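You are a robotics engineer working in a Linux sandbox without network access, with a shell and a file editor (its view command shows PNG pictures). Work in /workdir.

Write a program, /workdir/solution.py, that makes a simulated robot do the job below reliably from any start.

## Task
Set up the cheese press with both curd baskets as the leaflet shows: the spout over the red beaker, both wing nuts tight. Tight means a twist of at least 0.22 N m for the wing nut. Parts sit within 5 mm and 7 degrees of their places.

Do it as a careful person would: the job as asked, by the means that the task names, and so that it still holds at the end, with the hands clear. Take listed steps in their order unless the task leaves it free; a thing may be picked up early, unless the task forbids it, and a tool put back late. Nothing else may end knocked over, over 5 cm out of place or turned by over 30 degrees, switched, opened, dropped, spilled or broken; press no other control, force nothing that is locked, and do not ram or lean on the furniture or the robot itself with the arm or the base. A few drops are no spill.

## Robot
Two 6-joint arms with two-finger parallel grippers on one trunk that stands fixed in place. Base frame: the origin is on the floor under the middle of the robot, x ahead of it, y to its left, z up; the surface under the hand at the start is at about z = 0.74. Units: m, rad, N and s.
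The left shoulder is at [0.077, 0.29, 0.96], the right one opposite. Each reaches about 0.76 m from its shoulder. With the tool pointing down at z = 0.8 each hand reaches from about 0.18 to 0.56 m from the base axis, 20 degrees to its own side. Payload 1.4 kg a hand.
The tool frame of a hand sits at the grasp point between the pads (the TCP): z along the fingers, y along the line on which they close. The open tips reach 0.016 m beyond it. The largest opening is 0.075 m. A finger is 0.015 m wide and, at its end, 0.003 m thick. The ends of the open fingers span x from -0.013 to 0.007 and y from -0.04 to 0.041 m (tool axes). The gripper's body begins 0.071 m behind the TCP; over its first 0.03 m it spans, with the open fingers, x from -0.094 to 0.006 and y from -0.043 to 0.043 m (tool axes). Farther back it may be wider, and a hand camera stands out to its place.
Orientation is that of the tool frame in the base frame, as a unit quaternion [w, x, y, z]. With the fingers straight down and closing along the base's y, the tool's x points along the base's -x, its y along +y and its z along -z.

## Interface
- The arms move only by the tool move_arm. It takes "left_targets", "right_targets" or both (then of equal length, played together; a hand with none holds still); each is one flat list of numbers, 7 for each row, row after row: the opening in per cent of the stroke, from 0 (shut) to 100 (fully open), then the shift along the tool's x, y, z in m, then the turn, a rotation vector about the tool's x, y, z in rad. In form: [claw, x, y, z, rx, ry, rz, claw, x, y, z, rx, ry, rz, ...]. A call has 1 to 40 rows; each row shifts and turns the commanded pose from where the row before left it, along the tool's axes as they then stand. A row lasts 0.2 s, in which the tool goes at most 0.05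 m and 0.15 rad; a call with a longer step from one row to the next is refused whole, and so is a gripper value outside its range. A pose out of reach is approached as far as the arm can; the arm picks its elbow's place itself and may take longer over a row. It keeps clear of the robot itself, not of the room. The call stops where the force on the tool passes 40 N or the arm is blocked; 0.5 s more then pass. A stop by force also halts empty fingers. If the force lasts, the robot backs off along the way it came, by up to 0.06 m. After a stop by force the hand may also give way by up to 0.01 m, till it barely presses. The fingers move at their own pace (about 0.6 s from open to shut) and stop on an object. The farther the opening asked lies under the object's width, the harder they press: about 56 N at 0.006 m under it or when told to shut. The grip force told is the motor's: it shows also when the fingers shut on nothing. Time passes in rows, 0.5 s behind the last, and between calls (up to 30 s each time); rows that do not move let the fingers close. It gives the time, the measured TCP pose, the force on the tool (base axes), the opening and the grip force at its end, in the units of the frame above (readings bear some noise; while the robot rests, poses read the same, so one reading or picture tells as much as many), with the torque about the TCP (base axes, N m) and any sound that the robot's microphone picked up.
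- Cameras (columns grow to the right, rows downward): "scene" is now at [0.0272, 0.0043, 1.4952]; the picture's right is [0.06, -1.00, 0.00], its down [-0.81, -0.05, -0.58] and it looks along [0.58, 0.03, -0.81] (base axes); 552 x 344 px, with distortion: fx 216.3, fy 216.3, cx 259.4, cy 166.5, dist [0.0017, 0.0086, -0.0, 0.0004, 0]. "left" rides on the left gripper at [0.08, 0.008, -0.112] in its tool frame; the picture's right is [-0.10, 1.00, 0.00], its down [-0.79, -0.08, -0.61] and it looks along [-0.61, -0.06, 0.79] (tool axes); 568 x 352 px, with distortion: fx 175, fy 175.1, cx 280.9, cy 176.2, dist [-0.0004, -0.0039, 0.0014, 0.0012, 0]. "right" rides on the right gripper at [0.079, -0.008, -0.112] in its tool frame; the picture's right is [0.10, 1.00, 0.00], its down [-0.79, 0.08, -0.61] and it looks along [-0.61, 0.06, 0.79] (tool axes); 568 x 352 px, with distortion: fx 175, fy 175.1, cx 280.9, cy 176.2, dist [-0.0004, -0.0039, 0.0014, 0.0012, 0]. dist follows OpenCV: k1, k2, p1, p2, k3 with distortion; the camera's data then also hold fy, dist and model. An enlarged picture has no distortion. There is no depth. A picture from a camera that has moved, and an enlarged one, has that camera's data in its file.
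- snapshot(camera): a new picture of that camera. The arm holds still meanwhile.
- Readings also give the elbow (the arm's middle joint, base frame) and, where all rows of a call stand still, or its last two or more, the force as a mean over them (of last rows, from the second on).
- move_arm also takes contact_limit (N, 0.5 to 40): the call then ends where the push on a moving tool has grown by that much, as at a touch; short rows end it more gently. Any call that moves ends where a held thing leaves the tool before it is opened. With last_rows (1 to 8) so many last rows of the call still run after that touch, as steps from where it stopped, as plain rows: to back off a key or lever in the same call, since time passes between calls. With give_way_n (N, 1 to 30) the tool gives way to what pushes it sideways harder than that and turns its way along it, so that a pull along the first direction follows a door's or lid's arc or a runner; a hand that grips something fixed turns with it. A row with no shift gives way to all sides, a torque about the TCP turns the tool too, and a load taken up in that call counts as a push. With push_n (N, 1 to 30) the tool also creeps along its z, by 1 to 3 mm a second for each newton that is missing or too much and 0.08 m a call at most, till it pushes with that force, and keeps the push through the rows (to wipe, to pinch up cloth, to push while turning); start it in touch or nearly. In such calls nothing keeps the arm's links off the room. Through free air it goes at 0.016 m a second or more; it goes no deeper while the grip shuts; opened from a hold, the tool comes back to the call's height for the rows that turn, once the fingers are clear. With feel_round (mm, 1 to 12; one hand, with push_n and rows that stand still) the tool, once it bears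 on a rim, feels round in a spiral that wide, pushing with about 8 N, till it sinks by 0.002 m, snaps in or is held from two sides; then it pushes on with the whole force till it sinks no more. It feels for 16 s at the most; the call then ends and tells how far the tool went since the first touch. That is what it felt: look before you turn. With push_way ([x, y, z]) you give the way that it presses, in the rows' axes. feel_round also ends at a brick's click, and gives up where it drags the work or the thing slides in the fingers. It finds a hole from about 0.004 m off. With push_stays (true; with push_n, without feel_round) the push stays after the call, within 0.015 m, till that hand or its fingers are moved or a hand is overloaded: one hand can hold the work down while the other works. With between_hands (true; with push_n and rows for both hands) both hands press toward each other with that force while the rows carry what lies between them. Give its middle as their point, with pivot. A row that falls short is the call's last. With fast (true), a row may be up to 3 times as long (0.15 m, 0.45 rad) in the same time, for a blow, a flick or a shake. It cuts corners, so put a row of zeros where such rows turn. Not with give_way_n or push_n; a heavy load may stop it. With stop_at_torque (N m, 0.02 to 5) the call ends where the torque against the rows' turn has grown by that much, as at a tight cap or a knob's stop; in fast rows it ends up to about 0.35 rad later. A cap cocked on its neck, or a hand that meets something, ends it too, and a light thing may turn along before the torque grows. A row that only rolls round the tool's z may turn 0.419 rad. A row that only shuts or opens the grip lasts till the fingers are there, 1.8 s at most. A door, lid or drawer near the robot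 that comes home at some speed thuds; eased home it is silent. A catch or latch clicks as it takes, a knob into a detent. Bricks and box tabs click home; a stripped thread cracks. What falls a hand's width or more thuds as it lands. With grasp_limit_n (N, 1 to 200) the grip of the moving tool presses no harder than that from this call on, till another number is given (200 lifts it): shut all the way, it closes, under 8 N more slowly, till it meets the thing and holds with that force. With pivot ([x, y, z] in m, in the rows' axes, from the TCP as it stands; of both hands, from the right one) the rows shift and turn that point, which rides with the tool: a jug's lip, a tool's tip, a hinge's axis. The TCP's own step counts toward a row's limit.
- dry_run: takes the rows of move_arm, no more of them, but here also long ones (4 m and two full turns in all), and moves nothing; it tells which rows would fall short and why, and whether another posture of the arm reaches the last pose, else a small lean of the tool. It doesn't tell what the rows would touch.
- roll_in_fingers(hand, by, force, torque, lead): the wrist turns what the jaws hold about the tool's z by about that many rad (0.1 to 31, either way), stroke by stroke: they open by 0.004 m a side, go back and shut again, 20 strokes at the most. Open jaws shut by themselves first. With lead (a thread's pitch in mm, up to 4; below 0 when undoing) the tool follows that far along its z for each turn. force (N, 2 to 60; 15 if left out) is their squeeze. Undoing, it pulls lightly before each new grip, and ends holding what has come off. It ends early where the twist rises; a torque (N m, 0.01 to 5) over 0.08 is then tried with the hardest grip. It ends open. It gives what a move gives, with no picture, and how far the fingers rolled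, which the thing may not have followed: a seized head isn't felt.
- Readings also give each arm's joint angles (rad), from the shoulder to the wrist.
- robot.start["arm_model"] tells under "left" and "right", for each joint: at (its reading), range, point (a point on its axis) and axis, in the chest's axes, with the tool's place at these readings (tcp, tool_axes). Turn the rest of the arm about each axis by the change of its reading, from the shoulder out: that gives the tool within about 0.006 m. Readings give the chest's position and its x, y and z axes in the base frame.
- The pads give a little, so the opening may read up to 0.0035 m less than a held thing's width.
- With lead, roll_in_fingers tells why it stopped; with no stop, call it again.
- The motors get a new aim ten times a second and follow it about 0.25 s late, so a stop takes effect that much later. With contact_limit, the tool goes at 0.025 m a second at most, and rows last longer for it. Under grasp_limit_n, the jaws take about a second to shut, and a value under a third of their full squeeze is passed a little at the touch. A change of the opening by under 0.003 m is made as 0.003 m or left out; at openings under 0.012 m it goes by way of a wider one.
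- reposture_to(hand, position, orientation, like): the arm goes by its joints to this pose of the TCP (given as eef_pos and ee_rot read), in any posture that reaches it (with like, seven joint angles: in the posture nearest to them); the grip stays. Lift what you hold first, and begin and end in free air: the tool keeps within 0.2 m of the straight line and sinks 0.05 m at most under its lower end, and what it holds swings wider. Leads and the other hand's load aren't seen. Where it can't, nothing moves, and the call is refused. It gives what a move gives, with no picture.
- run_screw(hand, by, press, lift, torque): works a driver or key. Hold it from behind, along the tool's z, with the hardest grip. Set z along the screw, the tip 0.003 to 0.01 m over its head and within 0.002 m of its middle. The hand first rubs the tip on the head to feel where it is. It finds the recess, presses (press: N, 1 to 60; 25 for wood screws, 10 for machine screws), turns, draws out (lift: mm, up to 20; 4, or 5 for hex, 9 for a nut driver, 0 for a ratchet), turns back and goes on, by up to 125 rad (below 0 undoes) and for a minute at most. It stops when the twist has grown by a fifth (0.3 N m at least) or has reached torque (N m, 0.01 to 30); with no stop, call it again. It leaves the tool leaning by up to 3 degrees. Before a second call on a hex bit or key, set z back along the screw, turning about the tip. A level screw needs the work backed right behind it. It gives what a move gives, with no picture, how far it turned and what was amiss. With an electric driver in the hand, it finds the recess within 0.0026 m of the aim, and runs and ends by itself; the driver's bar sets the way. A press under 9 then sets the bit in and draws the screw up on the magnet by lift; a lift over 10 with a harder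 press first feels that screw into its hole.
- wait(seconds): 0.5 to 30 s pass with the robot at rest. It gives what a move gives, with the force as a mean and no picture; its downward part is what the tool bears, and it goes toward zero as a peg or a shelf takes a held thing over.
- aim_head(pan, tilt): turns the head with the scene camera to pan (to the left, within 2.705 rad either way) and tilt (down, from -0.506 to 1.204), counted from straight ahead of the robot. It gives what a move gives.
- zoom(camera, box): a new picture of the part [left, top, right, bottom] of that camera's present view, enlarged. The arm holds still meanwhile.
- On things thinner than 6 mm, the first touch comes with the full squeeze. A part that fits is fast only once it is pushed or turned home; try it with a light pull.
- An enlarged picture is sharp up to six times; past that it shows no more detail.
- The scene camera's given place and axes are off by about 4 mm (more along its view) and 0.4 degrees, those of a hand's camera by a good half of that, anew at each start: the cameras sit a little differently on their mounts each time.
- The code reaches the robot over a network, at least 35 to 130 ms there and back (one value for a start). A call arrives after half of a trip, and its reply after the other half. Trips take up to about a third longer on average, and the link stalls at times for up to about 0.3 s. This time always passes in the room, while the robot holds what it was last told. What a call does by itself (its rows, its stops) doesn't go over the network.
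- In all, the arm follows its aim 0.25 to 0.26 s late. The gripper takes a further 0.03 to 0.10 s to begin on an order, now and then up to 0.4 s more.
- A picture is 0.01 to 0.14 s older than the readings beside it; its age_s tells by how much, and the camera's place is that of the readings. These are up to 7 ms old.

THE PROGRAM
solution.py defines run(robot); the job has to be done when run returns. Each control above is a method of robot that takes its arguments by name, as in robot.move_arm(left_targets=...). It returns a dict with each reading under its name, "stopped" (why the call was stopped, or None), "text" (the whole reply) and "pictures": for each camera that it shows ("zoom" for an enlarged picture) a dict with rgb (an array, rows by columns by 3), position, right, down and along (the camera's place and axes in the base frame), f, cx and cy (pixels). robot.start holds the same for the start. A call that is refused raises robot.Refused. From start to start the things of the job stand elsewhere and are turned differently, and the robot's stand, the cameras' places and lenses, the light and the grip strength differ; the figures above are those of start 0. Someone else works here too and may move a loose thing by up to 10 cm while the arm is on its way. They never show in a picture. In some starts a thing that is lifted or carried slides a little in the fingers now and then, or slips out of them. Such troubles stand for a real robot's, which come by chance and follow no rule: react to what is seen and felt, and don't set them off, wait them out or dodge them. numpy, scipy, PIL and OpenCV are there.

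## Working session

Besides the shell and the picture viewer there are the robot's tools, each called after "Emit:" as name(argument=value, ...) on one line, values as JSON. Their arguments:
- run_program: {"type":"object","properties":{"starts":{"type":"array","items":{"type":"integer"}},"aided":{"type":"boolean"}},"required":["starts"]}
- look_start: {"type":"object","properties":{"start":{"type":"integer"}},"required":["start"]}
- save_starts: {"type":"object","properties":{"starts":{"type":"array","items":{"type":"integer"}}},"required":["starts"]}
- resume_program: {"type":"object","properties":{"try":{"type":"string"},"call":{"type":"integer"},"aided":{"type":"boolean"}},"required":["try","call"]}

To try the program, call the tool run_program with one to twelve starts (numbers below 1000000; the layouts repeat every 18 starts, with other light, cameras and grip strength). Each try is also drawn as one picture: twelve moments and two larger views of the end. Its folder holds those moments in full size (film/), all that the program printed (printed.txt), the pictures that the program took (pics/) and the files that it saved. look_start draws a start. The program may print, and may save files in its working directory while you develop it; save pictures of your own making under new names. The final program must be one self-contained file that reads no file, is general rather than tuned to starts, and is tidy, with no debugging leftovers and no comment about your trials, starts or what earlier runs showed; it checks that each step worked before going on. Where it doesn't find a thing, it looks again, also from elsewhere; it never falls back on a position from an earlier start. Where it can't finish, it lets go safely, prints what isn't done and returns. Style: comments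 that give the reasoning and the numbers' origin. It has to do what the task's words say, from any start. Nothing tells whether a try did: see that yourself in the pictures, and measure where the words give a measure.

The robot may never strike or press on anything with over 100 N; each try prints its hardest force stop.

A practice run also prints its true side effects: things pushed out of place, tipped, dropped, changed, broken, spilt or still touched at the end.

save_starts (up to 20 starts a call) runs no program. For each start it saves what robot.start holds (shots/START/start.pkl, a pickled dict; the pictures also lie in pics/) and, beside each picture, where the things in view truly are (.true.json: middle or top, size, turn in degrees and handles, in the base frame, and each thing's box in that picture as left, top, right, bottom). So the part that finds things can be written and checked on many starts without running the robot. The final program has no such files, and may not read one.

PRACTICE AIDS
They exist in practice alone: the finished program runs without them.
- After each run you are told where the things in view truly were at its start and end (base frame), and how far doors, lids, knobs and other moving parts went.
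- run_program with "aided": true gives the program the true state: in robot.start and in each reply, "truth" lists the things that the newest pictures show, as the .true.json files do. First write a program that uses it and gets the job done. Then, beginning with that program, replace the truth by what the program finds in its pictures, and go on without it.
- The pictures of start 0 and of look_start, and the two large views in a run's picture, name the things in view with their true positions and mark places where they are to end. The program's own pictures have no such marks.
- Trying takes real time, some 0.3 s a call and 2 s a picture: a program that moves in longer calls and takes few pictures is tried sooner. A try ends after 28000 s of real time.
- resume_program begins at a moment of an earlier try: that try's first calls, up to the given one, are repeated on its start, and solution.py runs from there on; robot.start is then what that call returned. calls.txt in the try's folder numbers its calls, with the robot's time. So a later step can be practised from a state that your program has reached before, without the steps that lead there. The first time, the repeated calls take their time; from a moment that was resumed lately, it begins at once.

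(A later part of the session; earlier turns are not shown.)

```bash
cd /workdir; ls; wc -l src/*.py; cat tools/build.sh
```

```text
dev
keep
pics
runs
shots
solution.py
src
start0
tools
view
    36 src/s0_head.py
    88 src/s1_geometry.py
   198 src/s2_shapes.py
   126 src/s3_belief.py
   334 src/s4_arm.py
   222 src/s5_vision.py
   281 src/s6_world.py
   205 src/s6x_search.py
   191 src/s7_grasps.py
   117 src/s8_swing.py
   771 src/s9_job.py
  2569 total
#!/bin/sh
# concatenates the sources into solution.py
cd /workdir && python - <<'P'
import glob,re
t='\n\n\n'.join(open(f).read().strip('\n') for f in sorted(glob.glob('src/s*.py')))+'\n'
t=re.sub(r'\n{4,}','\n\n\n',t)
open('solution.py','w').write(t);compile(t,'solution.py','exec')
print(len(t.splitlines()),'lines; long:',[i+1 for i,l in enumerate(t.splitlines()) if len(l)>100])
P
```

```bash
cd /workdir; cat src/s4_arm.py
```

```text
# ---------------------------------------------------------------------------- arms
# Links and ranges are those of robot.start["arm_model"], counted alike for both arms, and with
# the third, fourth and fifth joint at zero when the forearm is level and the tool points down.

UPPER_ARM, FOREARM, FOREARM_KINK, WRIST_DROP, SHOULDER_OUT = 0.264, 0.245, 0.06, 0.074, 0.02
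DOWN = spin(Y, np.pi)
WRIST_TO_TOOL = shift([-0.044, 0, -0.1663]) @ DOWN
LINKS = shift([[0, 0, 0], [SHOULDER_OUT, 0, 0], [0, 0, UPPER_ARM], [FOREARM, 0, FOREARM_KINK],
               [0, 0, -WRIST_DROP], [0, 0, 0]])
AXES = (Z, Y, Y, Y, X, Z)
# The elbow is straight at -1.33.  Beyond -0.9 it gains under 1 cm of reach, but the tool jumps.
LOWEST = np.array([-2.58, -1.535, -0.9, -3.106, -1.535, -2.059])
HIGHEST = np.array([2.58, 2.059, 1.483, -0.035, 1.535, 2.059])
LEVERS = np.array([0.45, 0.45, 0.35, 0.2, 0.17, 0.08])     # the hand's way per radian, roughly
STIFFNESS = np.array([90, 90, 90, 10, 10, 10])      # N m per radian, from pressing on the table
STROKE = 0.075


def link_poses(foot, joints):
    """The six links' poses and the tool's, for one set of joint angles or many."""
    poses = [foot]
    for index, (link, axis) in enumerate(zip(LINKS, AXES)):
        poses.append(poses[-1] @ link @ spin(axis, joints[..., index]))
    return poses[1:] + [poses[-1] @ WRIST_TO_TOOL]


def joints_for(foot, tool):
    """The joint angles for tool poses; out of reach, the elbow comes out straight."""
    wrist = inverse(foot) @ tool @ inverse(WRIST_TO_TOOL)
    swing = np.arctan2(wrist[..., 1, 3], wrist[..., 0, 3])
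    wrist = spin(Z, -swing) @ wrist
    pitch = np.arctan2(wrist[..., 0, 2], wrist[..., 2, 2])
    side = -np.arcsin(np.clip(wrist[..., 1, 2], -1, 1))
    roll = heading(spin(X, -side) @ spin(Y, -pitch) @ wrist)
    out = wrist[..., 0, 3] - SHOULDER_OUT + WRIST_DROP * np.sin(pitch)
    up = wrist[..., 2, 3] + WRIST_DROP * np.cos(pitch)
    span, forearm = np.hypot(out, up), np.hypot(FOREARM, FOREARM_KINK)
    cosine = (UPPER_ARM ** 2 + span ** 2 - forearm ** 2) / (2 * UPPER_ARM * span)
    shoulder = np.arctan2(out, up) - np.arccos(np.clip(cosine, -1, 1))
    slope = np.arctan2(FOREARM_KINK, FOREARM) - np.arctan2(
        up - UPPER_ARM * np.cos(shoulder), out - UPPER_ARM * np.sin(shoulder))
    return np.stack([swing, shoulder, slope - shoulder, pitch - slope, side, roll], -1)


def leeway(joints):
    """How far the joints are from the ends of their ranges; negative beyond them."""
    return np.minimum(joints - LOWEST, HIGHEST - joints).min(-1)


def travel_cost(start, end):
    return length((end - start) * LEVERS)


def sag_pattern(joints):
    """How gravity's bending of the joints varies with the posture, for five unknown amounts."""
    slope = joints[..., 1] + joints[..., 2]
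    pitch = slope + joints[..., 3]
    pattern = np.zeros(joints.shape + (5,))
    pattern[..., 1, 0] = np.sin(joints[..., 1])
    pattern[..., 1, 1] = pattern[..., 2, 2] = np.cos(slope)
    pattern[..., 3, 3] = np.sin(pitch)
    pattern[..., 4, 4] = np.sin(joints[..., 4]) * np.cos(pitch)
    return pattern


def finger_balls():
    """Balls (x, y, z, radius) that fill the finger on the +y side when the hand is shut.

    In pictures the finger is a wedge: one edge straight at x = 7 mm, the other slanting.  Its
    inner face draws back by 3 degrees, so that the tips touch first.
    """
    balls = []
    for z in (14.5, 9, 3, -5, -14, -25, -37, -50, -62):
        radius = np.interp(z, [-55, -14, 16], [24, 6.5, 3]) / 2
        back = np.interp(z, [-56, -45, -30, -5, 16], [-94, -66, -47, -24, -8]) + radius
        count = int((7 - radius - back) / (5 + radius)) + 2
        balls += [(x, radius + (16 - z) / 19, z, radius)
                  for x in np.linspace(back, 7 - radius, count)]
    return np.array(balls) * MM


FINGER = finger_balls()
# The gripper's body, its motor, the camera's stalk and the camera, in the tool's axes.
PALM = np.array([(x, y, -80, 17) for x in (-80, -56, -32, -8) for y in (-30, 0, 30)]
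                + [(-44, 0, z, 33) for z in (-110, -140)]
                + [(x, 0, -128, 9) for x in (0, 20, 40, 60)]
                + [(89, y, -124, 17) for y in (-7, 7)]) * MM
# Wrist, forearm and upper arm, by the number of the link that they ride on.  The shoulder can
# hide things but not hit them, so its balls are apart.
LIMBS = [(3, np.array([(0, 0, -74, 40), (65, 0, -70, 42), (40, 0, -20, 38)]) * MM),
         (2, np.array([(x, 0, 55, 45) for x in (40, 90, 140, 195, 245)]) * MM),
         (1, np.array([(0, 0, z, 50) for z in (198, 264)]) * MM)]
SHOULDER = [(1, np.array([(0, 0, z, 55) for z in (0, 66, 132)]) * MM)]
# The fingertips' corners in the tool's axes, and the middle of the pads just behind them.
TIP_CORNERS = np.array([(7, 0, 16), (-8, 0, 16)]) * MM
PAD = np.array([0, 0, 9]) * MM
PLAY = np.array([1.5, 1.5, 1.5, 2.5, 2.5, 2.5]) * 1e-3   # backlash and flex, per joint
MOST_LEAD = sigmas(8, 6, 1, 1)      # friction holds the tool this far off at most


def hand_balls(width):
    finger = FINGER + [0, width / 2, 0, 0]
    return np.concatenate([finger, finger * [1, -1, 1, 1], PALM])


class Arm:
    """One arm: what its readings mean, and how to move it.

    The true joint angles are the readings plus an offset, sag and play; the foot is off too.
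    All poses that go in and out are true ones.
    """

    def __init__(self, robot, belief, side):
        self.robot, self.belief, self.side = robot, belief, side
        self.sign = 1 if side == 'left' else -1
        self.foot = shift([0.06, 0.3 * self.sign, 0.96])
        self.errors = np.zeros(20)
        self.offset, self.sag, self.foot_error, self.play = np.split(self.errors, [6, 11, 14])
        self.slots = belief.enrol(self, np.r_[[1 * DEG] * 3, [3.5 * DEG] * 3, [0.004] * 5,
                                              [12 * MM] * 3, PLAY])
        self.joints = None
        self.read(robot.start)
        self.command = self.reading     # the pose last commanded, in the readings' terms
        self.lead = np.zeros(6)         # a step added to the tool's aim, to make up for friction
        self.opening = self.width
        self.held = None                # the part in the fingers
        self.way = None                 # how the last part was to be taken, till the hand is clear

    @contextmanager
    def as_if_at(self, joints):
        here, self.joints = self.joints, joints
        yield
        self.joints = here

    def read(self, reply):
        w, x, y, z = reply[self.side + '_ee_rot']
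        reading = shift(reply[self.side + '_eef_pos'])
        reading[:3, :3] = Rotation.from_quat([x, y, z, w]).as_matrix()
        self.width = reply[self.side + '_width']
        self.squeeze = reply[self.side + '_grasp_force']
        self.wrench = np.r_[reply[self.side + '_force'], reply[self.side + '_moment']]
        self.stand_at(reading)

    def stand_at(self, reading):
        """Takes a new reading.  What is known of the play is lost over about a radian's travel."""
        joints = joints_for(self.foot, reading)
        if self.joints is not None:
            keep = np.exp(-length(joints - self.joints))
            self.play *= keep
            self.belief.fade(slice(self.slots.stop - 6, self.slots.stop), keep,
                             np.diag(PLAY ** 2 * (1 - keep ** 2)))
        self.reading, self.joints = reading, joints

    def bend(self, joints):
        return self.offset + self.play + sag_pattern(joints) @ self.sag

    def links(self, joints):
        return link_poses(shift(self.foot_error) @ self.foot, joints + self.bend(joints))

    def solve(self, tool):
        """The joint readings at which the tool truly has these poses."""
        joints = joints_for(shift(self.foot_error) @ self.foot, tool)
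        return joints - self.bend(joints - self.offset)

    def pose(self):
        return self.links(self.joints)[-1]

    def jacobian(self):
        screws = np.stack([adjoint(link)[:, 3 + axis]
                           for link, axis in zip(self.links(self.joints), AXES)], 1)
        jacobian = np.zeros((6, len(self.belief.cov)))
        jacobian[:, self.slots] = np.hstack([screws, screws @ sag_pattern(self.joints),
                                             np.eye(6, 3), screws])
        return jacobian

    def correct(self, step):
        self.errors += step

    def balls(self, joints, width, limbs=LIMBS):
        """Centres and radii of the balls that fill the hand and the arm."""
        links = self.links(joints)
        groups = [(links[-1], hand_balls(width))] + [(links[i], balls) for i, balls in limbs]
        return (np.concatenate([carry(pose, balls[:, :3]) for pose, balls in groups], -2),
                np.concatenate([balls[:, 3] for _, balls in groups]))

    def own_room(self, joints, width):
        """The hand's clearance from the plate and the upper arm, as the robot reckons it.

        The robot goes by its readings here, and stops short of a pose that has none.
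        """
        links, balls = link_poses(self.foot, joints), hand_balls(width)
        centres = carry(links[-1], balls[:, :3])
        plate = CHASSIS.distance(centres.reshape(-1, 3) - [0, 0, TABLE]).reshape(-1, len(balls))
        local = carry(inverse(links[1]), centres)
        upper_arm = length(local - local.clip(0, [0, 0, UPPER_ARM])) - 0.05
        return (np.minimum(plate, upper_arm) - balls[:, 3]).min(1)

    def droop(self, joints):
        """How far the soft joints yield to the weight of what the hand holds."""
        if not self.held:
            return 0
        *links, tool = self.links(joints)
        load = carry(tool @ self.held.local, self.held.model.middle)
        levers = [np.cross(link[..., :3, axis], load - link[..., :3, 3])[..., 2]
                  for link, axis in zip(links, AXES)]
        return -9.81 * self.held.model.mass * np.stack(levers, -1) / STIFFNESS

    def led(self, poses, sign=1):
        """The poses with the lead added: its shift in the base's axes, its turn in their own."""
        return shift(sign * self.lead[:3]) @ poses @ nudge(np.r_[0, 0, 0, sign * self.lead[3:]])

    def send(self, joints, **options):
        """Plays these joint readings as rows.  To be stopped or to fall short is a trouble."""
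        joints = np.asarray(joints)
        poses = self.led(link_poses(self.foot, joints - self.droop(joints))[-1])
        for first in range(0, len(poses), 40):
            part = poses[first:first + 40]
            steps = gap(np.concatenate([[self.command], part[:-1]]), part)
            rows = np.insert(steps, 0, 100 * np.clip(self.opening / STROKE, 0, 1), 1)
            reply = self.robot.move_arm(**{self.side + '_targets': rows.ravel().tolist()},
                                        **options)
            self.command = part[-1]
            self.read(reply)
            stop = reply['stopped'] or 'out of reach' in reply['text'] and 'short of its aim'
            if stop:
                self.start_afresh(reply)
                kind = Slip if 'left the tool' in stop else Trouble
                raise kind(f'the {self.side} arm was {stop}')

    def start_afresh(self, reply):
        """After a stop the rows count on from where the tool is.

        A call that only fell short does not tell where its command has ended, so that is set.
        """
        self.command = self.reading
        self.lead[:] = 0
        if not reply['stopped'] and leeway(self.joints) > 0.01:
            with suppress(self.robot.Refused):
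                self.read(self.robot.reposture_to(hand=self.side,
                                                  position=reply[self.side + '_eef_pos'],
                                                  orientation=reply[self.side + '_ee_rot'],
                                                  like=reply[self.side + '_joint angles']))

    def aim(self):
        """The joint readings that were last asked for."""
        joints = joints_for(self.foot, self.led(self.command, -1))
        return joints + self.droop(joints + self.droop(joints))

    def follow(self, path, stride):
        """Moves through joint readings, with at most stride (one value a leg) to a row."""
        path = np.concatenate([[self.aim()], path])
        tools = link_poses(self.foot, path)[-1]
        legs = gap(tools[:-1], tools[1:])
        rows = np.maximum(length(legs[:, :3]) / stride, length(legs[:, 3:]) / np.minimum(
            0.12, 10 * np.asarray(stride)))
        clock = np.r_[0, np.cumsum(rows + 1e-9)]
        ticks = np.linspace(0, clock[-1], int(clock[-1]) + 2)[1:]
        self.send(np.stack([np.interp(ticks, clock, angles) for angles in path.T], 1))

    def reach(self, tools):
        """Like solve, for poses that the arm is to take now."""
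        joints = self.solve(tools)
        lowest = LOWEST - [0, 0, 0.25, 0, 0, 0]     # the elbow itself can go straighter
        if np.any(joints < lowest - 0.02) or np.any(joints > HIGHEST + 0.02):
            raise Trouble(f'the {self.side} arm cannot reach that far')
        return joints

    def sweep(self, tools, stride):
        """Moves the tool through these poses."""
        self.follow(self.reach(tools), stride)

    def glide(self, tool, stride=8 * MM):
        """Moves the tool in a straight line."""
        start = self.links(self.aim())[-1]
        step = gap(start, tool)
        count = int(length(step[:3]) / 0.01 + length(step[3:]) / 0.05) + 1
        self.sweep(start @ nudge(np.outer(np.arange(1, count + 1) / count, step)), stride)

    def miss(self, tool, point):
        """From where the point (tool axes) is to where it would be with the tool at this pose."""
        return carry(tool, point) - carry(self.pose(), point)

    def steer(self, tool, point, onward=0.0, free=False):
        """One step of aiming past friction: takes up most of the miss.

        Except in free air the height is left alone, so that the aim does not wind up against
        what bears the tool.
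        """
        level = rise(0 if free else self.miss(tool, point)[2]) @ self.pose()
        self.lead += 0.7 * np.r_[(tool - level)[:3, 3], gap(level, tool)[3:]]
        self.lead = self.lead.clip(-MOST_LEAD, MOST_LEAD)
        self.send([self.solve(rise(onward) @ tool)])

    def settle(self, tool, point=PAD, within=0.5 * MM, tries=6):
        """Moves to the pose and steers till the point is over its place, at about its height."""
        self.glide(tool)
        for _ in range(tries):
            miss, turn = self.miss(tool, point), length(gap(self.pose(), tool)[3:])
            off_height = abs(miss[2]) > within + 1.5 * MM
            if length(miss[:2]) < within and turn < 15 * within and not off_height:
                break
            self.steer(tool, point, free=off_height)
        if length(self.miss(tool, point)) > 12 * MM:    # friction alone leaves under 10 mm
            raise Trouble(f'something holds the {self.side} hand back')

    def lower(self, tool, point=PAD, stride=3 * MM, push=4 * MM, guided=False):
        """Sinks to the pose unless something bears the tool first; returns the height left.

        The tool is steered on the way, unless the work itself guides it.  It is borne when it
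        stalls although the aim has gone on by push (0.75 N a millimetre) beyond the 3 mm that
        friction lets it trail.  From rest, friction may hold it for 8 mm more.
        """
        aim = carry(self.links(self.aim())[-1], point)[2] - carry(tool, point)[2]
        above = -self.miss(tool, point)[2]
        stalled = 0 if guided else -8 * MM
        while above > 0.5 * MM and (stalled < push or above - aim < 3 * MM + push):
            step = np.clip(above, 1.5 * MM, stride)
            if guided:
                self.send([self.solve(rise(aim - step) @ tool)])
            else:
                self.steer(rise(aim) @ tool, point, -step)
            aim, before, above = aim - step, above, -self.miss(tool, point)[2]
            stalled = stalled + step if before - above < 0.4 * step else 0
        return above

    def grip(self, opening, **options):
        """Opens or shuts the fingers where they are, and waits for them."""
        self.opening = opening
        try:
            self.send([self.aim()] * 2, **options)
        except Trouble:     # the call has ended early, but the arm is at ease now
            self.send([self.aim()] * 2, **options)
```

```bash
cd /workdir; sed -n 1,420p src/s9_job.py
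```

```text
# ---------------------------------------------------------------------------- finding the parts

def parked(arm):
    return np.array([1.5 * arm.sign, 0, -0.1, -0.3, 0, 0])


class Surveyor(World):
    """Finds the parts and the arms' errors."""

    def park(self, arm):
        """Swings the arm out to its side, where it hides nothing on the table."""
        if travel_cost(arm.joints, parked(arm)) > 0.03:
            self.travel(arm, parked(arm))

    def unfold(self):
        """Raises both hands straight up, then parks them, before anything has been seen."""
        for arm in self.arms:
            raised = arm.joints - [0, 0.5, 0, 0, 0, 0]
            with suppress(Trouble):     # a planned route then has to do it
                for goal in (raised, np.r_[parked(arm)[0], raised[1:]], parked(arm)):
                    arm.follow(np.linspace(arm.aim(), goal, 20)[1:], 40 * MM)

    def viewpoints(self, arm, points, distance, room, leans=(-0.3, 0.8), count=600):
        """Random postures in which the arm's camera looks at a point from about that far."""
        bearing = np.arctan2(*(points - arm.foot[:3, 3]).T[1::-1])
        tools = (spin(Z, bearing + RANDOM.normal(0, 0.6, count))
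                 @ spin(Y, -RANDOM.uniform(*leans, count)) @ DOWN
                 @ spin(Z, RANDOM.normal(0, 0.6, count)))
        # The point is to lie in the picture's upper half, which the hand does not fill.
        sight = RANDOM.normal([0, -0.3, 1], [0.25, 0.15, 0], (count, 3))
        sight *= (distance * RANDOM.uniform(0.8, 1.25, count) / length(sight))[:, None]
        tools[:, :3, 3] = points - (tools @ arm.camera.local @ shift(sight))[:, :3, 3]
        joints = arm.solve(tools)
        joints = joints[leeway(joints) > 0.08]
        return joints[self.room(arm, joints, arm.opening) > room][:40] if len(joints) else []

    def calibrate(self, arm):
        """Learns the arm's errors by looking at the press from where they show most."""
        def worth(joints):
            effort = 1 + travel_cost(arm.joints, joints)
            with arm.as_if_at(joints):
                doubt = self.belief.doubt(arm.camera, self.press).diagonal()
                seen = self.outline(arm.camera, self.press)[1]
            return np.sqrt(doubt[:3].sum() + 0.04 * doubt[3:].sum()) * seen ** 2 / effort

        self.park(self.other(arm))
        views = 0
        for _ in range(12):
            choices = self.viewpoints(arm, carry(self.press.pose(), [0, 0, 0.08]), 0.32,
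                                      0.049 if views < 2 else 0.035)
            if len(choices):
                self.travel(arm, max(choices, key=worth))
                views += self.sees(arm.camera, self.press)
            if views == 6:
                return
        raise Trouble(f'the {arm.side} hand does not see the press')

    def search(self, camera, zoom):
        """Finds missing things in their order till one fails; returns where that one might be."""
        view = Search(self, camera, zoom)
        for thing in sorted(self.missing, key=lambda thing: list(KINDS).index(thing.model)):
            leads = view.find(thing, KINDS[thing.model])
            if thing in self.missing and thing.last is not None and thing.model in TOPPLED:
                leads += view.find(thing, TOPPLED[thing.model])
            if thing in self.missing and thing.model is LEAFLET:
                self.missing.remove(thing)      # it stands beyond the parts and is not needed
            elif thing in self.missing:
                return thing, leads
        return None, []

    def in_sight(self, arm, joints, points, distance):
        """How well the hand's camera would see each point: 1 if from near by and above."""
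        with arm.as_if_at(joints):
            eye, pixels = arm.camera.pose()[:3, 3], arm.camera.pixels(points)
            seen = np.all((pixels > 30) & (pixels < arm.camera.size - 30), 1)
            seen[seen] = ~self.hidden(points[seen], eye, arms=[arm])
        away = length(eye - points)
        return seen * np.minimum(1, distance / away) * np.sqrt(abs(eye[2] - points[:, 2]) / away)

    def visit(self, points, distance, weights=1):
        """Takes a hand to where it sees the points best, by their weights; returns its camera."""
        def worth(view):
            # The calibration has few views with the tool leaning toward the shoulder.
            inward = view[1][1:4].sum() > 0.3
            return weights @ self.in_sight(*view, points, distance) * (1 - 0.3 * inward)

        weights = weights * np.ones(len(points))
        targets = RANDOM.choice(points, 600, p=weights / weights.sum())
        views = [(arm, joints) for arm, farther in product(self.arms, (1, 1.5))
                 for joints in self.viewpoints(arm, targets, farther * distance, 0.03, (-0.7, 1))]
        if not views:
            raise Trouble('neither hand gets a view')
        arm, joints = max(views, key=worth)
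        self.park(self.other(arm))
        self.travel(arm, joints)
        return arm.camera

    def match(self, camera, thing, parent, poses, *doubts):
        """Looks for a missing thing near each of these poses; True if it is found."""
        if parent:
            self.look(camera, [parent])
        thing.put(parent, poses[0], np.zeros((6, 6)))
        thing.loosen(thing.doubts(*doubts))
        # More than the usual score is asked for, as the parts have like edges.
        if self.suppose(camera, thing, thing.local @ inverse(poses[0]) @ poses,
                        least=FOUND + 0.15, share=0.2):
            self.regain(thing)
        return thing in self.things

    def seek(self, thing, parent, poses, *doubts):
        """The same with a hand, which is first brought near."""
        points = np.concatenate(carry(poses, thing.model.hull))
        points = points[::len(points) // 500 + 1]
        camera = self.visit(points, 0.17 + length(points - points.mean(0)).max())
        return self.match(camera, thing, parent, poses, *doubts)

    def make_sure(self, thing):
        """A second look at a thing that has just been found, from near by."""
        if thing in self.things:
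            last = thing.last
            self.lose(thing)
            thing.last = last
            self.seek(thing, None, thing.pose()[None], 6, 3, 3, 6)
        return thing in self.things

    def locate(self, thing, sights):
        """Places a small part where three lines of sight to its tint meet, however it lies."""
        eyes, leads = np.swapaxes(sights, 0, 1)
        rays = (leads - eyes) / length(leads - eyes)[:, None]
        places = np.concatenate(leads + np.multiply.outer(np.arange(-30, 31) * MM, rays))
        misses = length(np.cross(places[:, None] - eyes, rays))
        votes = np.exp(-(misses / (8 * MM)) ** 2).sum(1)
        votes *= self.clearance(places[:, None], 0, self.things) > 2 * MM
        if votes.max() > 2.5:
            foot = places[votes.argmax()] - thing.model.core
            thing.put(None, shift(foot.clip([-1, -1, TABLE], None)), np.zeros((6, 6)))
            self.regain(thing)
            thing.vague = True

    def peek(self, thing, leads):
        """Looks for the thing with the hands, first where the scene camera does not see."""
        grid = np.stack(np.meshgrid(np.arange(0.13, 0.75, 0.025), np.arange(-0.6, 0.75, 0.025),
                                    TABLE + 5 * MM), -1).reshape(-1, 3)
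        grid = grid[self.clearance(grid[:, None], 0, self.things[1:]) > 0.01]
        chances = 0.02 + self.hidden(grid, self.scene.pose()[:3, 3])
        sights = [(self.scene.pose()[:3, 3], lead) for lead in leads[:3]]

        def near(places):
            return sum((length(grid - place) < 0.09 for place in places), np.zeros(len(grid)))

        for view in range(10):
            camera = self.visit(grid, 0.3, chances * (1 + 10 * near(leads)))
            seen = self.in_sight(camera.arm, camera.arm.joints, grid, 0.3) > 0.6
            missed = list(self.missing)
            fresh = self.search(camera, 2)[1][:3]
            # Where its tint shows, it may only be seen from the wrong side.
            chances[seen] *= np.where(near(fresh), 0.4, 0.1)[seen]
            leads, sights = leads + fresh[:1], sights + [(camera.pose()[:3, 3], at) for at in fresh]
            for found in missed:
                self.make_sure(found)
            if thing in self.missing and thing.model is NUT and view > 2 and sights:
                self.locate(thing, sights)
            if thing in self.things:
                return
        raise Trouble(f'a {thing.model.name} is not found')

    def landings(self, thing, centre):
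        """Poses in which a fallen part may rest on others, within four pitches of the centre.

        At each place it takes the tilt that brings its middle lowest.  Returns them with the
        doubts that each of them leaves.
        """
        model, cell = thing.model, np.clip(thing.model.radius / 12, 1 * MM, 4 * MM)
        across, pitch = np.arange(-50, 51) * cell, 4.5 * cell
        grid = np.stack(np.meshgrid(across, across, 0, indexing='ij'), -1) + [*centre[:2], 0]
        tops = np.max([level * (self.clearance(grid + [0, 0, level], 0, self.things[1:]) < cell / 2)
                       for level in TABLE + np.arange(0, 0.21, 0.75 * cell)], 0).clip(TABLE)
        tilts = [(0, 0, 0, a, b, 0) for a, b in product(np.arange(-50, 51, 5) * DEG, repeat=2)
                 if np.hypot(a, b) < 51 * DEG]
        turns = nudge(tilts) @ spin(Z, heading(thing.last))
        points, poses = carry(turns, np.concatenate([model.solid, model.hull])), []
        for place in np.array(list(product(range(-4, 5), repeat=2))) * pitch:
            if length(place) < 4.2 * pitch:
                cells = np.rint((points[..., :2] + place) / cell).astype(int) + 50
                heights = (tops[cells[..., 0], cells[..., 1]] - points[..., 2]).max(1)
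                best = np.argmin(heights + turns[:, 2, :3] @ model.middle)
                poses.append(shift([*centre[:2] + place, heights[best]]) @ turns[best])
        return np.array(poses), 2 * cell / MM, cell / MM, 5, 15

    def trace(self, thing, leads):
        """Looks round where a part was last and round its leads; it may lie askew on another."""
        for centre in (thing.last[:3, 3], *leads[:3]):
            self.match(self.scene, thing, None, *self.landings(thing, centre))
            if self.make_sure(thing):
                return
        for _ in range(0 if KINDS[thing.model].small else 2):
            self.seek(thing, None, *self.landings(thing, thing.last[:3, 3]))
            if self.make_sure(thing):
                return

    def survey(self, fallen=None):
        """Finds all that is missing; the part that was handled last may have fallen."""
        while self.missing:
            for arm in self.arms:
                self.park(arm)
            # From one view alone, a part that rests on another may pass for one on the table.
            doubtful = fallen in self.missing and fallen.model is not NUT
            thing, leads = self.search(self.scene, 3)
            if doubtful and thing is None and not self.make_sure(fallen):
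                thing = fallen
            if thing and thing.last is not None:
                thing.put(None, thing.last, np.zeros((6, 6)))
                thing.loosen(thing.rests(3, 5))
                if thing is not fallen and self.outline(self.scene, thing)[1] < 0.5:
                    self.regain(thing)      # it was not seen because another part lies on it
                elif thing.model is not NUT:
                    self.trace(thing, leads)
            if thing in self.missing:
                self.peek(thing, leads)


# ---------------------------------------------------------------------------- carrying

CAUTIONS = (1, 0.6, 0.3, 0)     # if no grasp has the usual room, one with less has to do
# A part that lies deep in the fingers is let go this far short, as the fingertips land first.
SHORT = (3 * MM, 10 * MM)


class Seat:
    """Where a kind of part is to go: a pose on the base, which is the press or the table.

    The part has a close fit from entry (mm) above it, and is let go at drop above it.  It rests
    on the part in another seat, and inside that can only be play off its middle.  rods are those
    that it goes down on.
    """

    def __init__(self, model, base, place, entry=3, on=None, play=None, drop=0, rods=(), burden=0,
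                 **freedom):
        self.model, self.base, self.place, self.on, self.play = model, base, place, on, play
        self.entry, self.drop, self.rods, self.burden = entry * MM, drop * MM, rods, burden
        self.freedom = dict(freedom, hover=max(entry - drop + 18, 30) * MM)
        self.part = None
        # What it rests on leaves a follower or the plate no play; a rod centres its part anyway.
        self.slack = (8 if rods else 3.5 if play and play < 1 else 2.3) * MM

    def guides(self):
        return [guide for guide in (self.on and self.on.part, self.base) if guide]

    def pose(self):
        place = self.place.copy()
        if self.play:
            off = (inverse(self.base.pose()) @ self.on.part.pose())[:2, 3]
            place[:2, 3] = off * max(0, 1 - self.play * MM / (length(off) + 1e-9))
        return self.base.pose() @ place

    def station(self, world, thing, caution):
        station = Station(world, thing, rise(self.drop) @ self.pose(), self.burden,
                          caution=caution, **self.freedom)
        station.seat = self
        return station

    def arrival(self, world, arm):
        """The turn with which the held part best arrives, as it has come to lie in the fingers."""
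        pinch, grasp = arm.way.pinch, arm.way.roll @ inverse(arm.held.local)
        for short, caution in product(SHORT, CAUTIONS):
            cost, tool = best_tools(world, arm, arm.held, rise(self.drop + short) @ self.pose(),
                                    pinch.turns @ grasp, pinch.opening, caution=caution,
                                    **self.freedom)
            if cost[0] < np.inf:
                return tool[0] @ inverse(grasp)
        raise Trouble(f'the {self.model.name} has slid too far in the fingers')

    def holds(self, thing):
        """Whether the part sits here, well within the task's 5 mm and 7 degrees."""
        off = inverse(self.base.pose() @ self.place) @ thing.pose()
        askew = abs(heading(off)) if self.model is TRAY else 0
        if self.model is NUT:   # it goes on down its thread
            off[2, 3] = max(off[2, 3], 0)
        return (length(off[:2, 3]) < self.slack and abs(off[2, 3]) < 3 * MM
                and max(tilt(off), askew) < 5 * DEG)


# Aims (mm) for a part that catches: along the camera's sight, where it judges worst, and across.
RETRIES = [(0, 0), (1.2, 0), (-1.2, 0), (0, 0), (2.4, 0), (-2.4, 0), (0, 1.2), (0, -1.2)]
# In the hand's pictures, a washer or a nut that is on its rod seems 0.6 mm nearer than the rod.
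ROD_RETRIES = [(-0.6 - along, across) for along, across in RETRIES]


class Porter(Surveyor):
    """Takes parts from place to place."""

    def spots(self, thing, count):
        """Seats on free table, between the thing and the places where parts have stood.

        A nut or a toppled beaker is let go up to 25 degrees off upright, as they right themselves
        from 45.  They may also lie, but a nut then rolls onto one wing, which is a poor hold.
        """
        model, others = thing.model, [other for other in self.things if other is not thing]
        corners = self.ground[RANDOM.integers(len(self.ground), size=(20 * count, 4))]
        corners[:, 0] = here = thing.pose()[:3, 3]
        places = np.einsum('ni,nij->nj', RANDOM.dirichlet([2, 1, 1, 1], len(corners)), corners)
        poses = spin(Z, RANDOM.uniform(-np.pi, np.pi, len(places)))
        tumbler = model is NUT or model is BEAKER and thing.lies()
        if tumbler:
            poses[::3] = poses[::3] @ spin(X, np.pi / 2)
        poses[:, :3, 3] = places * [1, 1, 0]
        poses = rise(TABLE - carry(poses, model.hull)[..., 2].min(1)) @ poses
        shares = np.linspace(0, 1, 4)[:, None, None]
        points = (model.middle + shares * (model.hull - model.middle)).reshape(-1, 3)
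        free = self.clearance(carry(poses, points), 0, others) > 0.025
        free &= places[:, 0] > 0.21     # the table ends under the shoulder plate's edge
        return [Seat(model, self.table, rise(-TABLE) @ pose,
                     burden=5 * length(pose[:3, 3] - here) + 4 * tilt(pose),
                     tips=(0, -13, 13, -25, 25) if tumbler and tilt(pose) < 1 else (0,))
                for pose in poses[free][:count]]

    def station(self, thing, caution=1):
        """Where the thing is now, with no more than this caution."""
        for caution in CAUTIONS[CAUTIONS.index(caution):]:
            station = Station(self, thing, thing.level(), caution=caution)
            if station.least() < np.inf:
                break
        return station

    def rough_way(self, thing):
        """A rough grasp on a small part, if it has clearly more room than any proper one.

        It also serves for a part whose pose is not known, or where proper ones keep failing.
        """
        if thing.model not in ROUGH or thing.parent is self.press:
            return None
        stuck, ways = thing.vague or self.troubles > 2 and RANDOM.random() < 0.4, []
        for caution, less in zip(CAUTIONS, (*CAUTIONS[1:], 0)):
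            if not (stuck or ways) and Station(self, thing, thing.level(),
                                               caution=less).least() < np.inf:
                return None
            # A shallow pinch may squeeze the part out, so a deep one with less room competes.
            station = Station(self, thing, thing.level(rough=True), 6 * (1 - caution), ROUGH,
                              caution=caution)
            if station.least() < np.inf:
                ways.append(Carry(station, station))
        return min(ways, key=lambda way: way.cost, default=None)

    def plan(self, parts, seat, ghosts=()):
        """Which of the parts to take, how, and whither: to the seat, or first to a spot.

        With ghosts it goes to a spot, from which it can go on when they have become real.
        A nut that lies is better stood up first, for a deeper grasp at any lean; one that has
        rolled is held too poorly to go far.  A rough grasp only serves to put the part away.
        """
        ways = [self.rough_way(thing) for thing in parts]
        if all(ways):
            return parts[0], ways[0], None
        parts = [thing for thing, way in zip(parts, ways) if not way]
        for caution, count in zip((1, *CAUTIONS), (0, 40, 80, 120, 200)):
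            choices = []
            for thing in parts:
                start = self.station(thing, caution)
                with self.imagining(ghosts):
                    *spots, end = [place.station(self, thing, caution)
                                   for place in (*self.spots(thing, count), seat)]
                toll = np.inf if ghosts or abs(thing.roll()) > 8 * DEG else 6 * thing.lies()
                choices.append((*next_station(start, spots, end, toll), thing, start))
            cost, station, thing, start = min(choices, key=lambda choice: choice[0])
            if cost < (np.inf if count else 2.5 * HAND_OVER):
                return thing, Carry(start, station), station.seat
        self.suspect = thing    # it may not be quite where it is thought to be
        raise Trouble(f'neither arm can bring the {seat.model.name} to its place')

    def move(self, thing, way, seat):
        self.suspect = thing
        self.pick_up(thing, way)
        if seat:
            self.set_down(way.arm, seat)
        else:
            self.put_away(way.arm)

    def pick_up(self, thing, way):
        arm, name, rough = way.arm, thing.model.name, way.pinch.rough
        sideways = toppled(thing, thing.pose())

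        def tool(height):
            pose = thing.level(rough)
            return pose @ rise(height) @ way.tool if sideways else aloft(pose @ way.tool, height)

        self.park(self.other(arm))
        arm.opening = way.pinch.opening
        self.travel(arm, tool(HOVER))
        arm.way, lean = way, tilt(tool(0))
        for height, share in ((HOVER, 0), (0.022, 0.5)):
            arm.settle(tool(height), within=2 * MM)
            there = thing.vague or self.confirms(arm, thing, share) or rough
            # If the part proves to be tilted, the grasp would tilt the hand with it.
            if not there or abs(tilt(tool(0)) - lean) > 8 * DEG:
                raise Trouble(f'the {name} is not where it was')
        arm.settle(tool(0 if sideways else 0.018), within=1 * MM)
        floor = -5 * MM if way.pinch.scrapes or thing.lies() else 0
        if not sideways and arm.lower(tool(floor), stride=5 * MM) + floor > 3 * MM:
            raise Trouble(f'the fingers met something on their way round the {name}')
        arm.grip(0, grasp_limit_n=way.pinch.force)
        if not way.pinch.fits(arm.width):
            raise Trouble(f'the fingers missed the {name}')
        thing.put(arm, thing.level(rough) if rough else thing.pose(), thing.doubts(1.5, 1.5, 3, 3))
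        way.roll = spin(Z, thing.roll())
        arm.held = thing
        arm.glide(aloft(arm.pose(), HOVER))
        self.look(arm.camera, [thing])

    def watch(self, arm, seat, cameras):
        """Looks at the held part together with what it has to fit."""
        thing, guides = arm.held, seat.guides()
        thing.loosen(thing.doubts(0.3, 0.3, 0.5, 0.3))
        for guide in guides:    # the press creeps when it is touched
            guide.loosen(guide.doubts(0.2, 0.05, 0.05, 0.1))
        tips = [carry(self.press.pose(), [x * MM, 0, (ROD_TOP + 8) * MM]) for x in seat.rods]
        views = [tip + 0.03 * np.r_[np.eye(3), -np.eye(3)] for tip in tips] or [np.concatenate(
            [carry(pose, thing.model.hull) for pose in (thing.pose(), seat.pose())])]
        if seat.rods and self.scene in cameras:
            self.look(self.scene, [self.press])
        scores = [self.look(camera, [thing] + guides, view) for camera in cameras for view in views]
```

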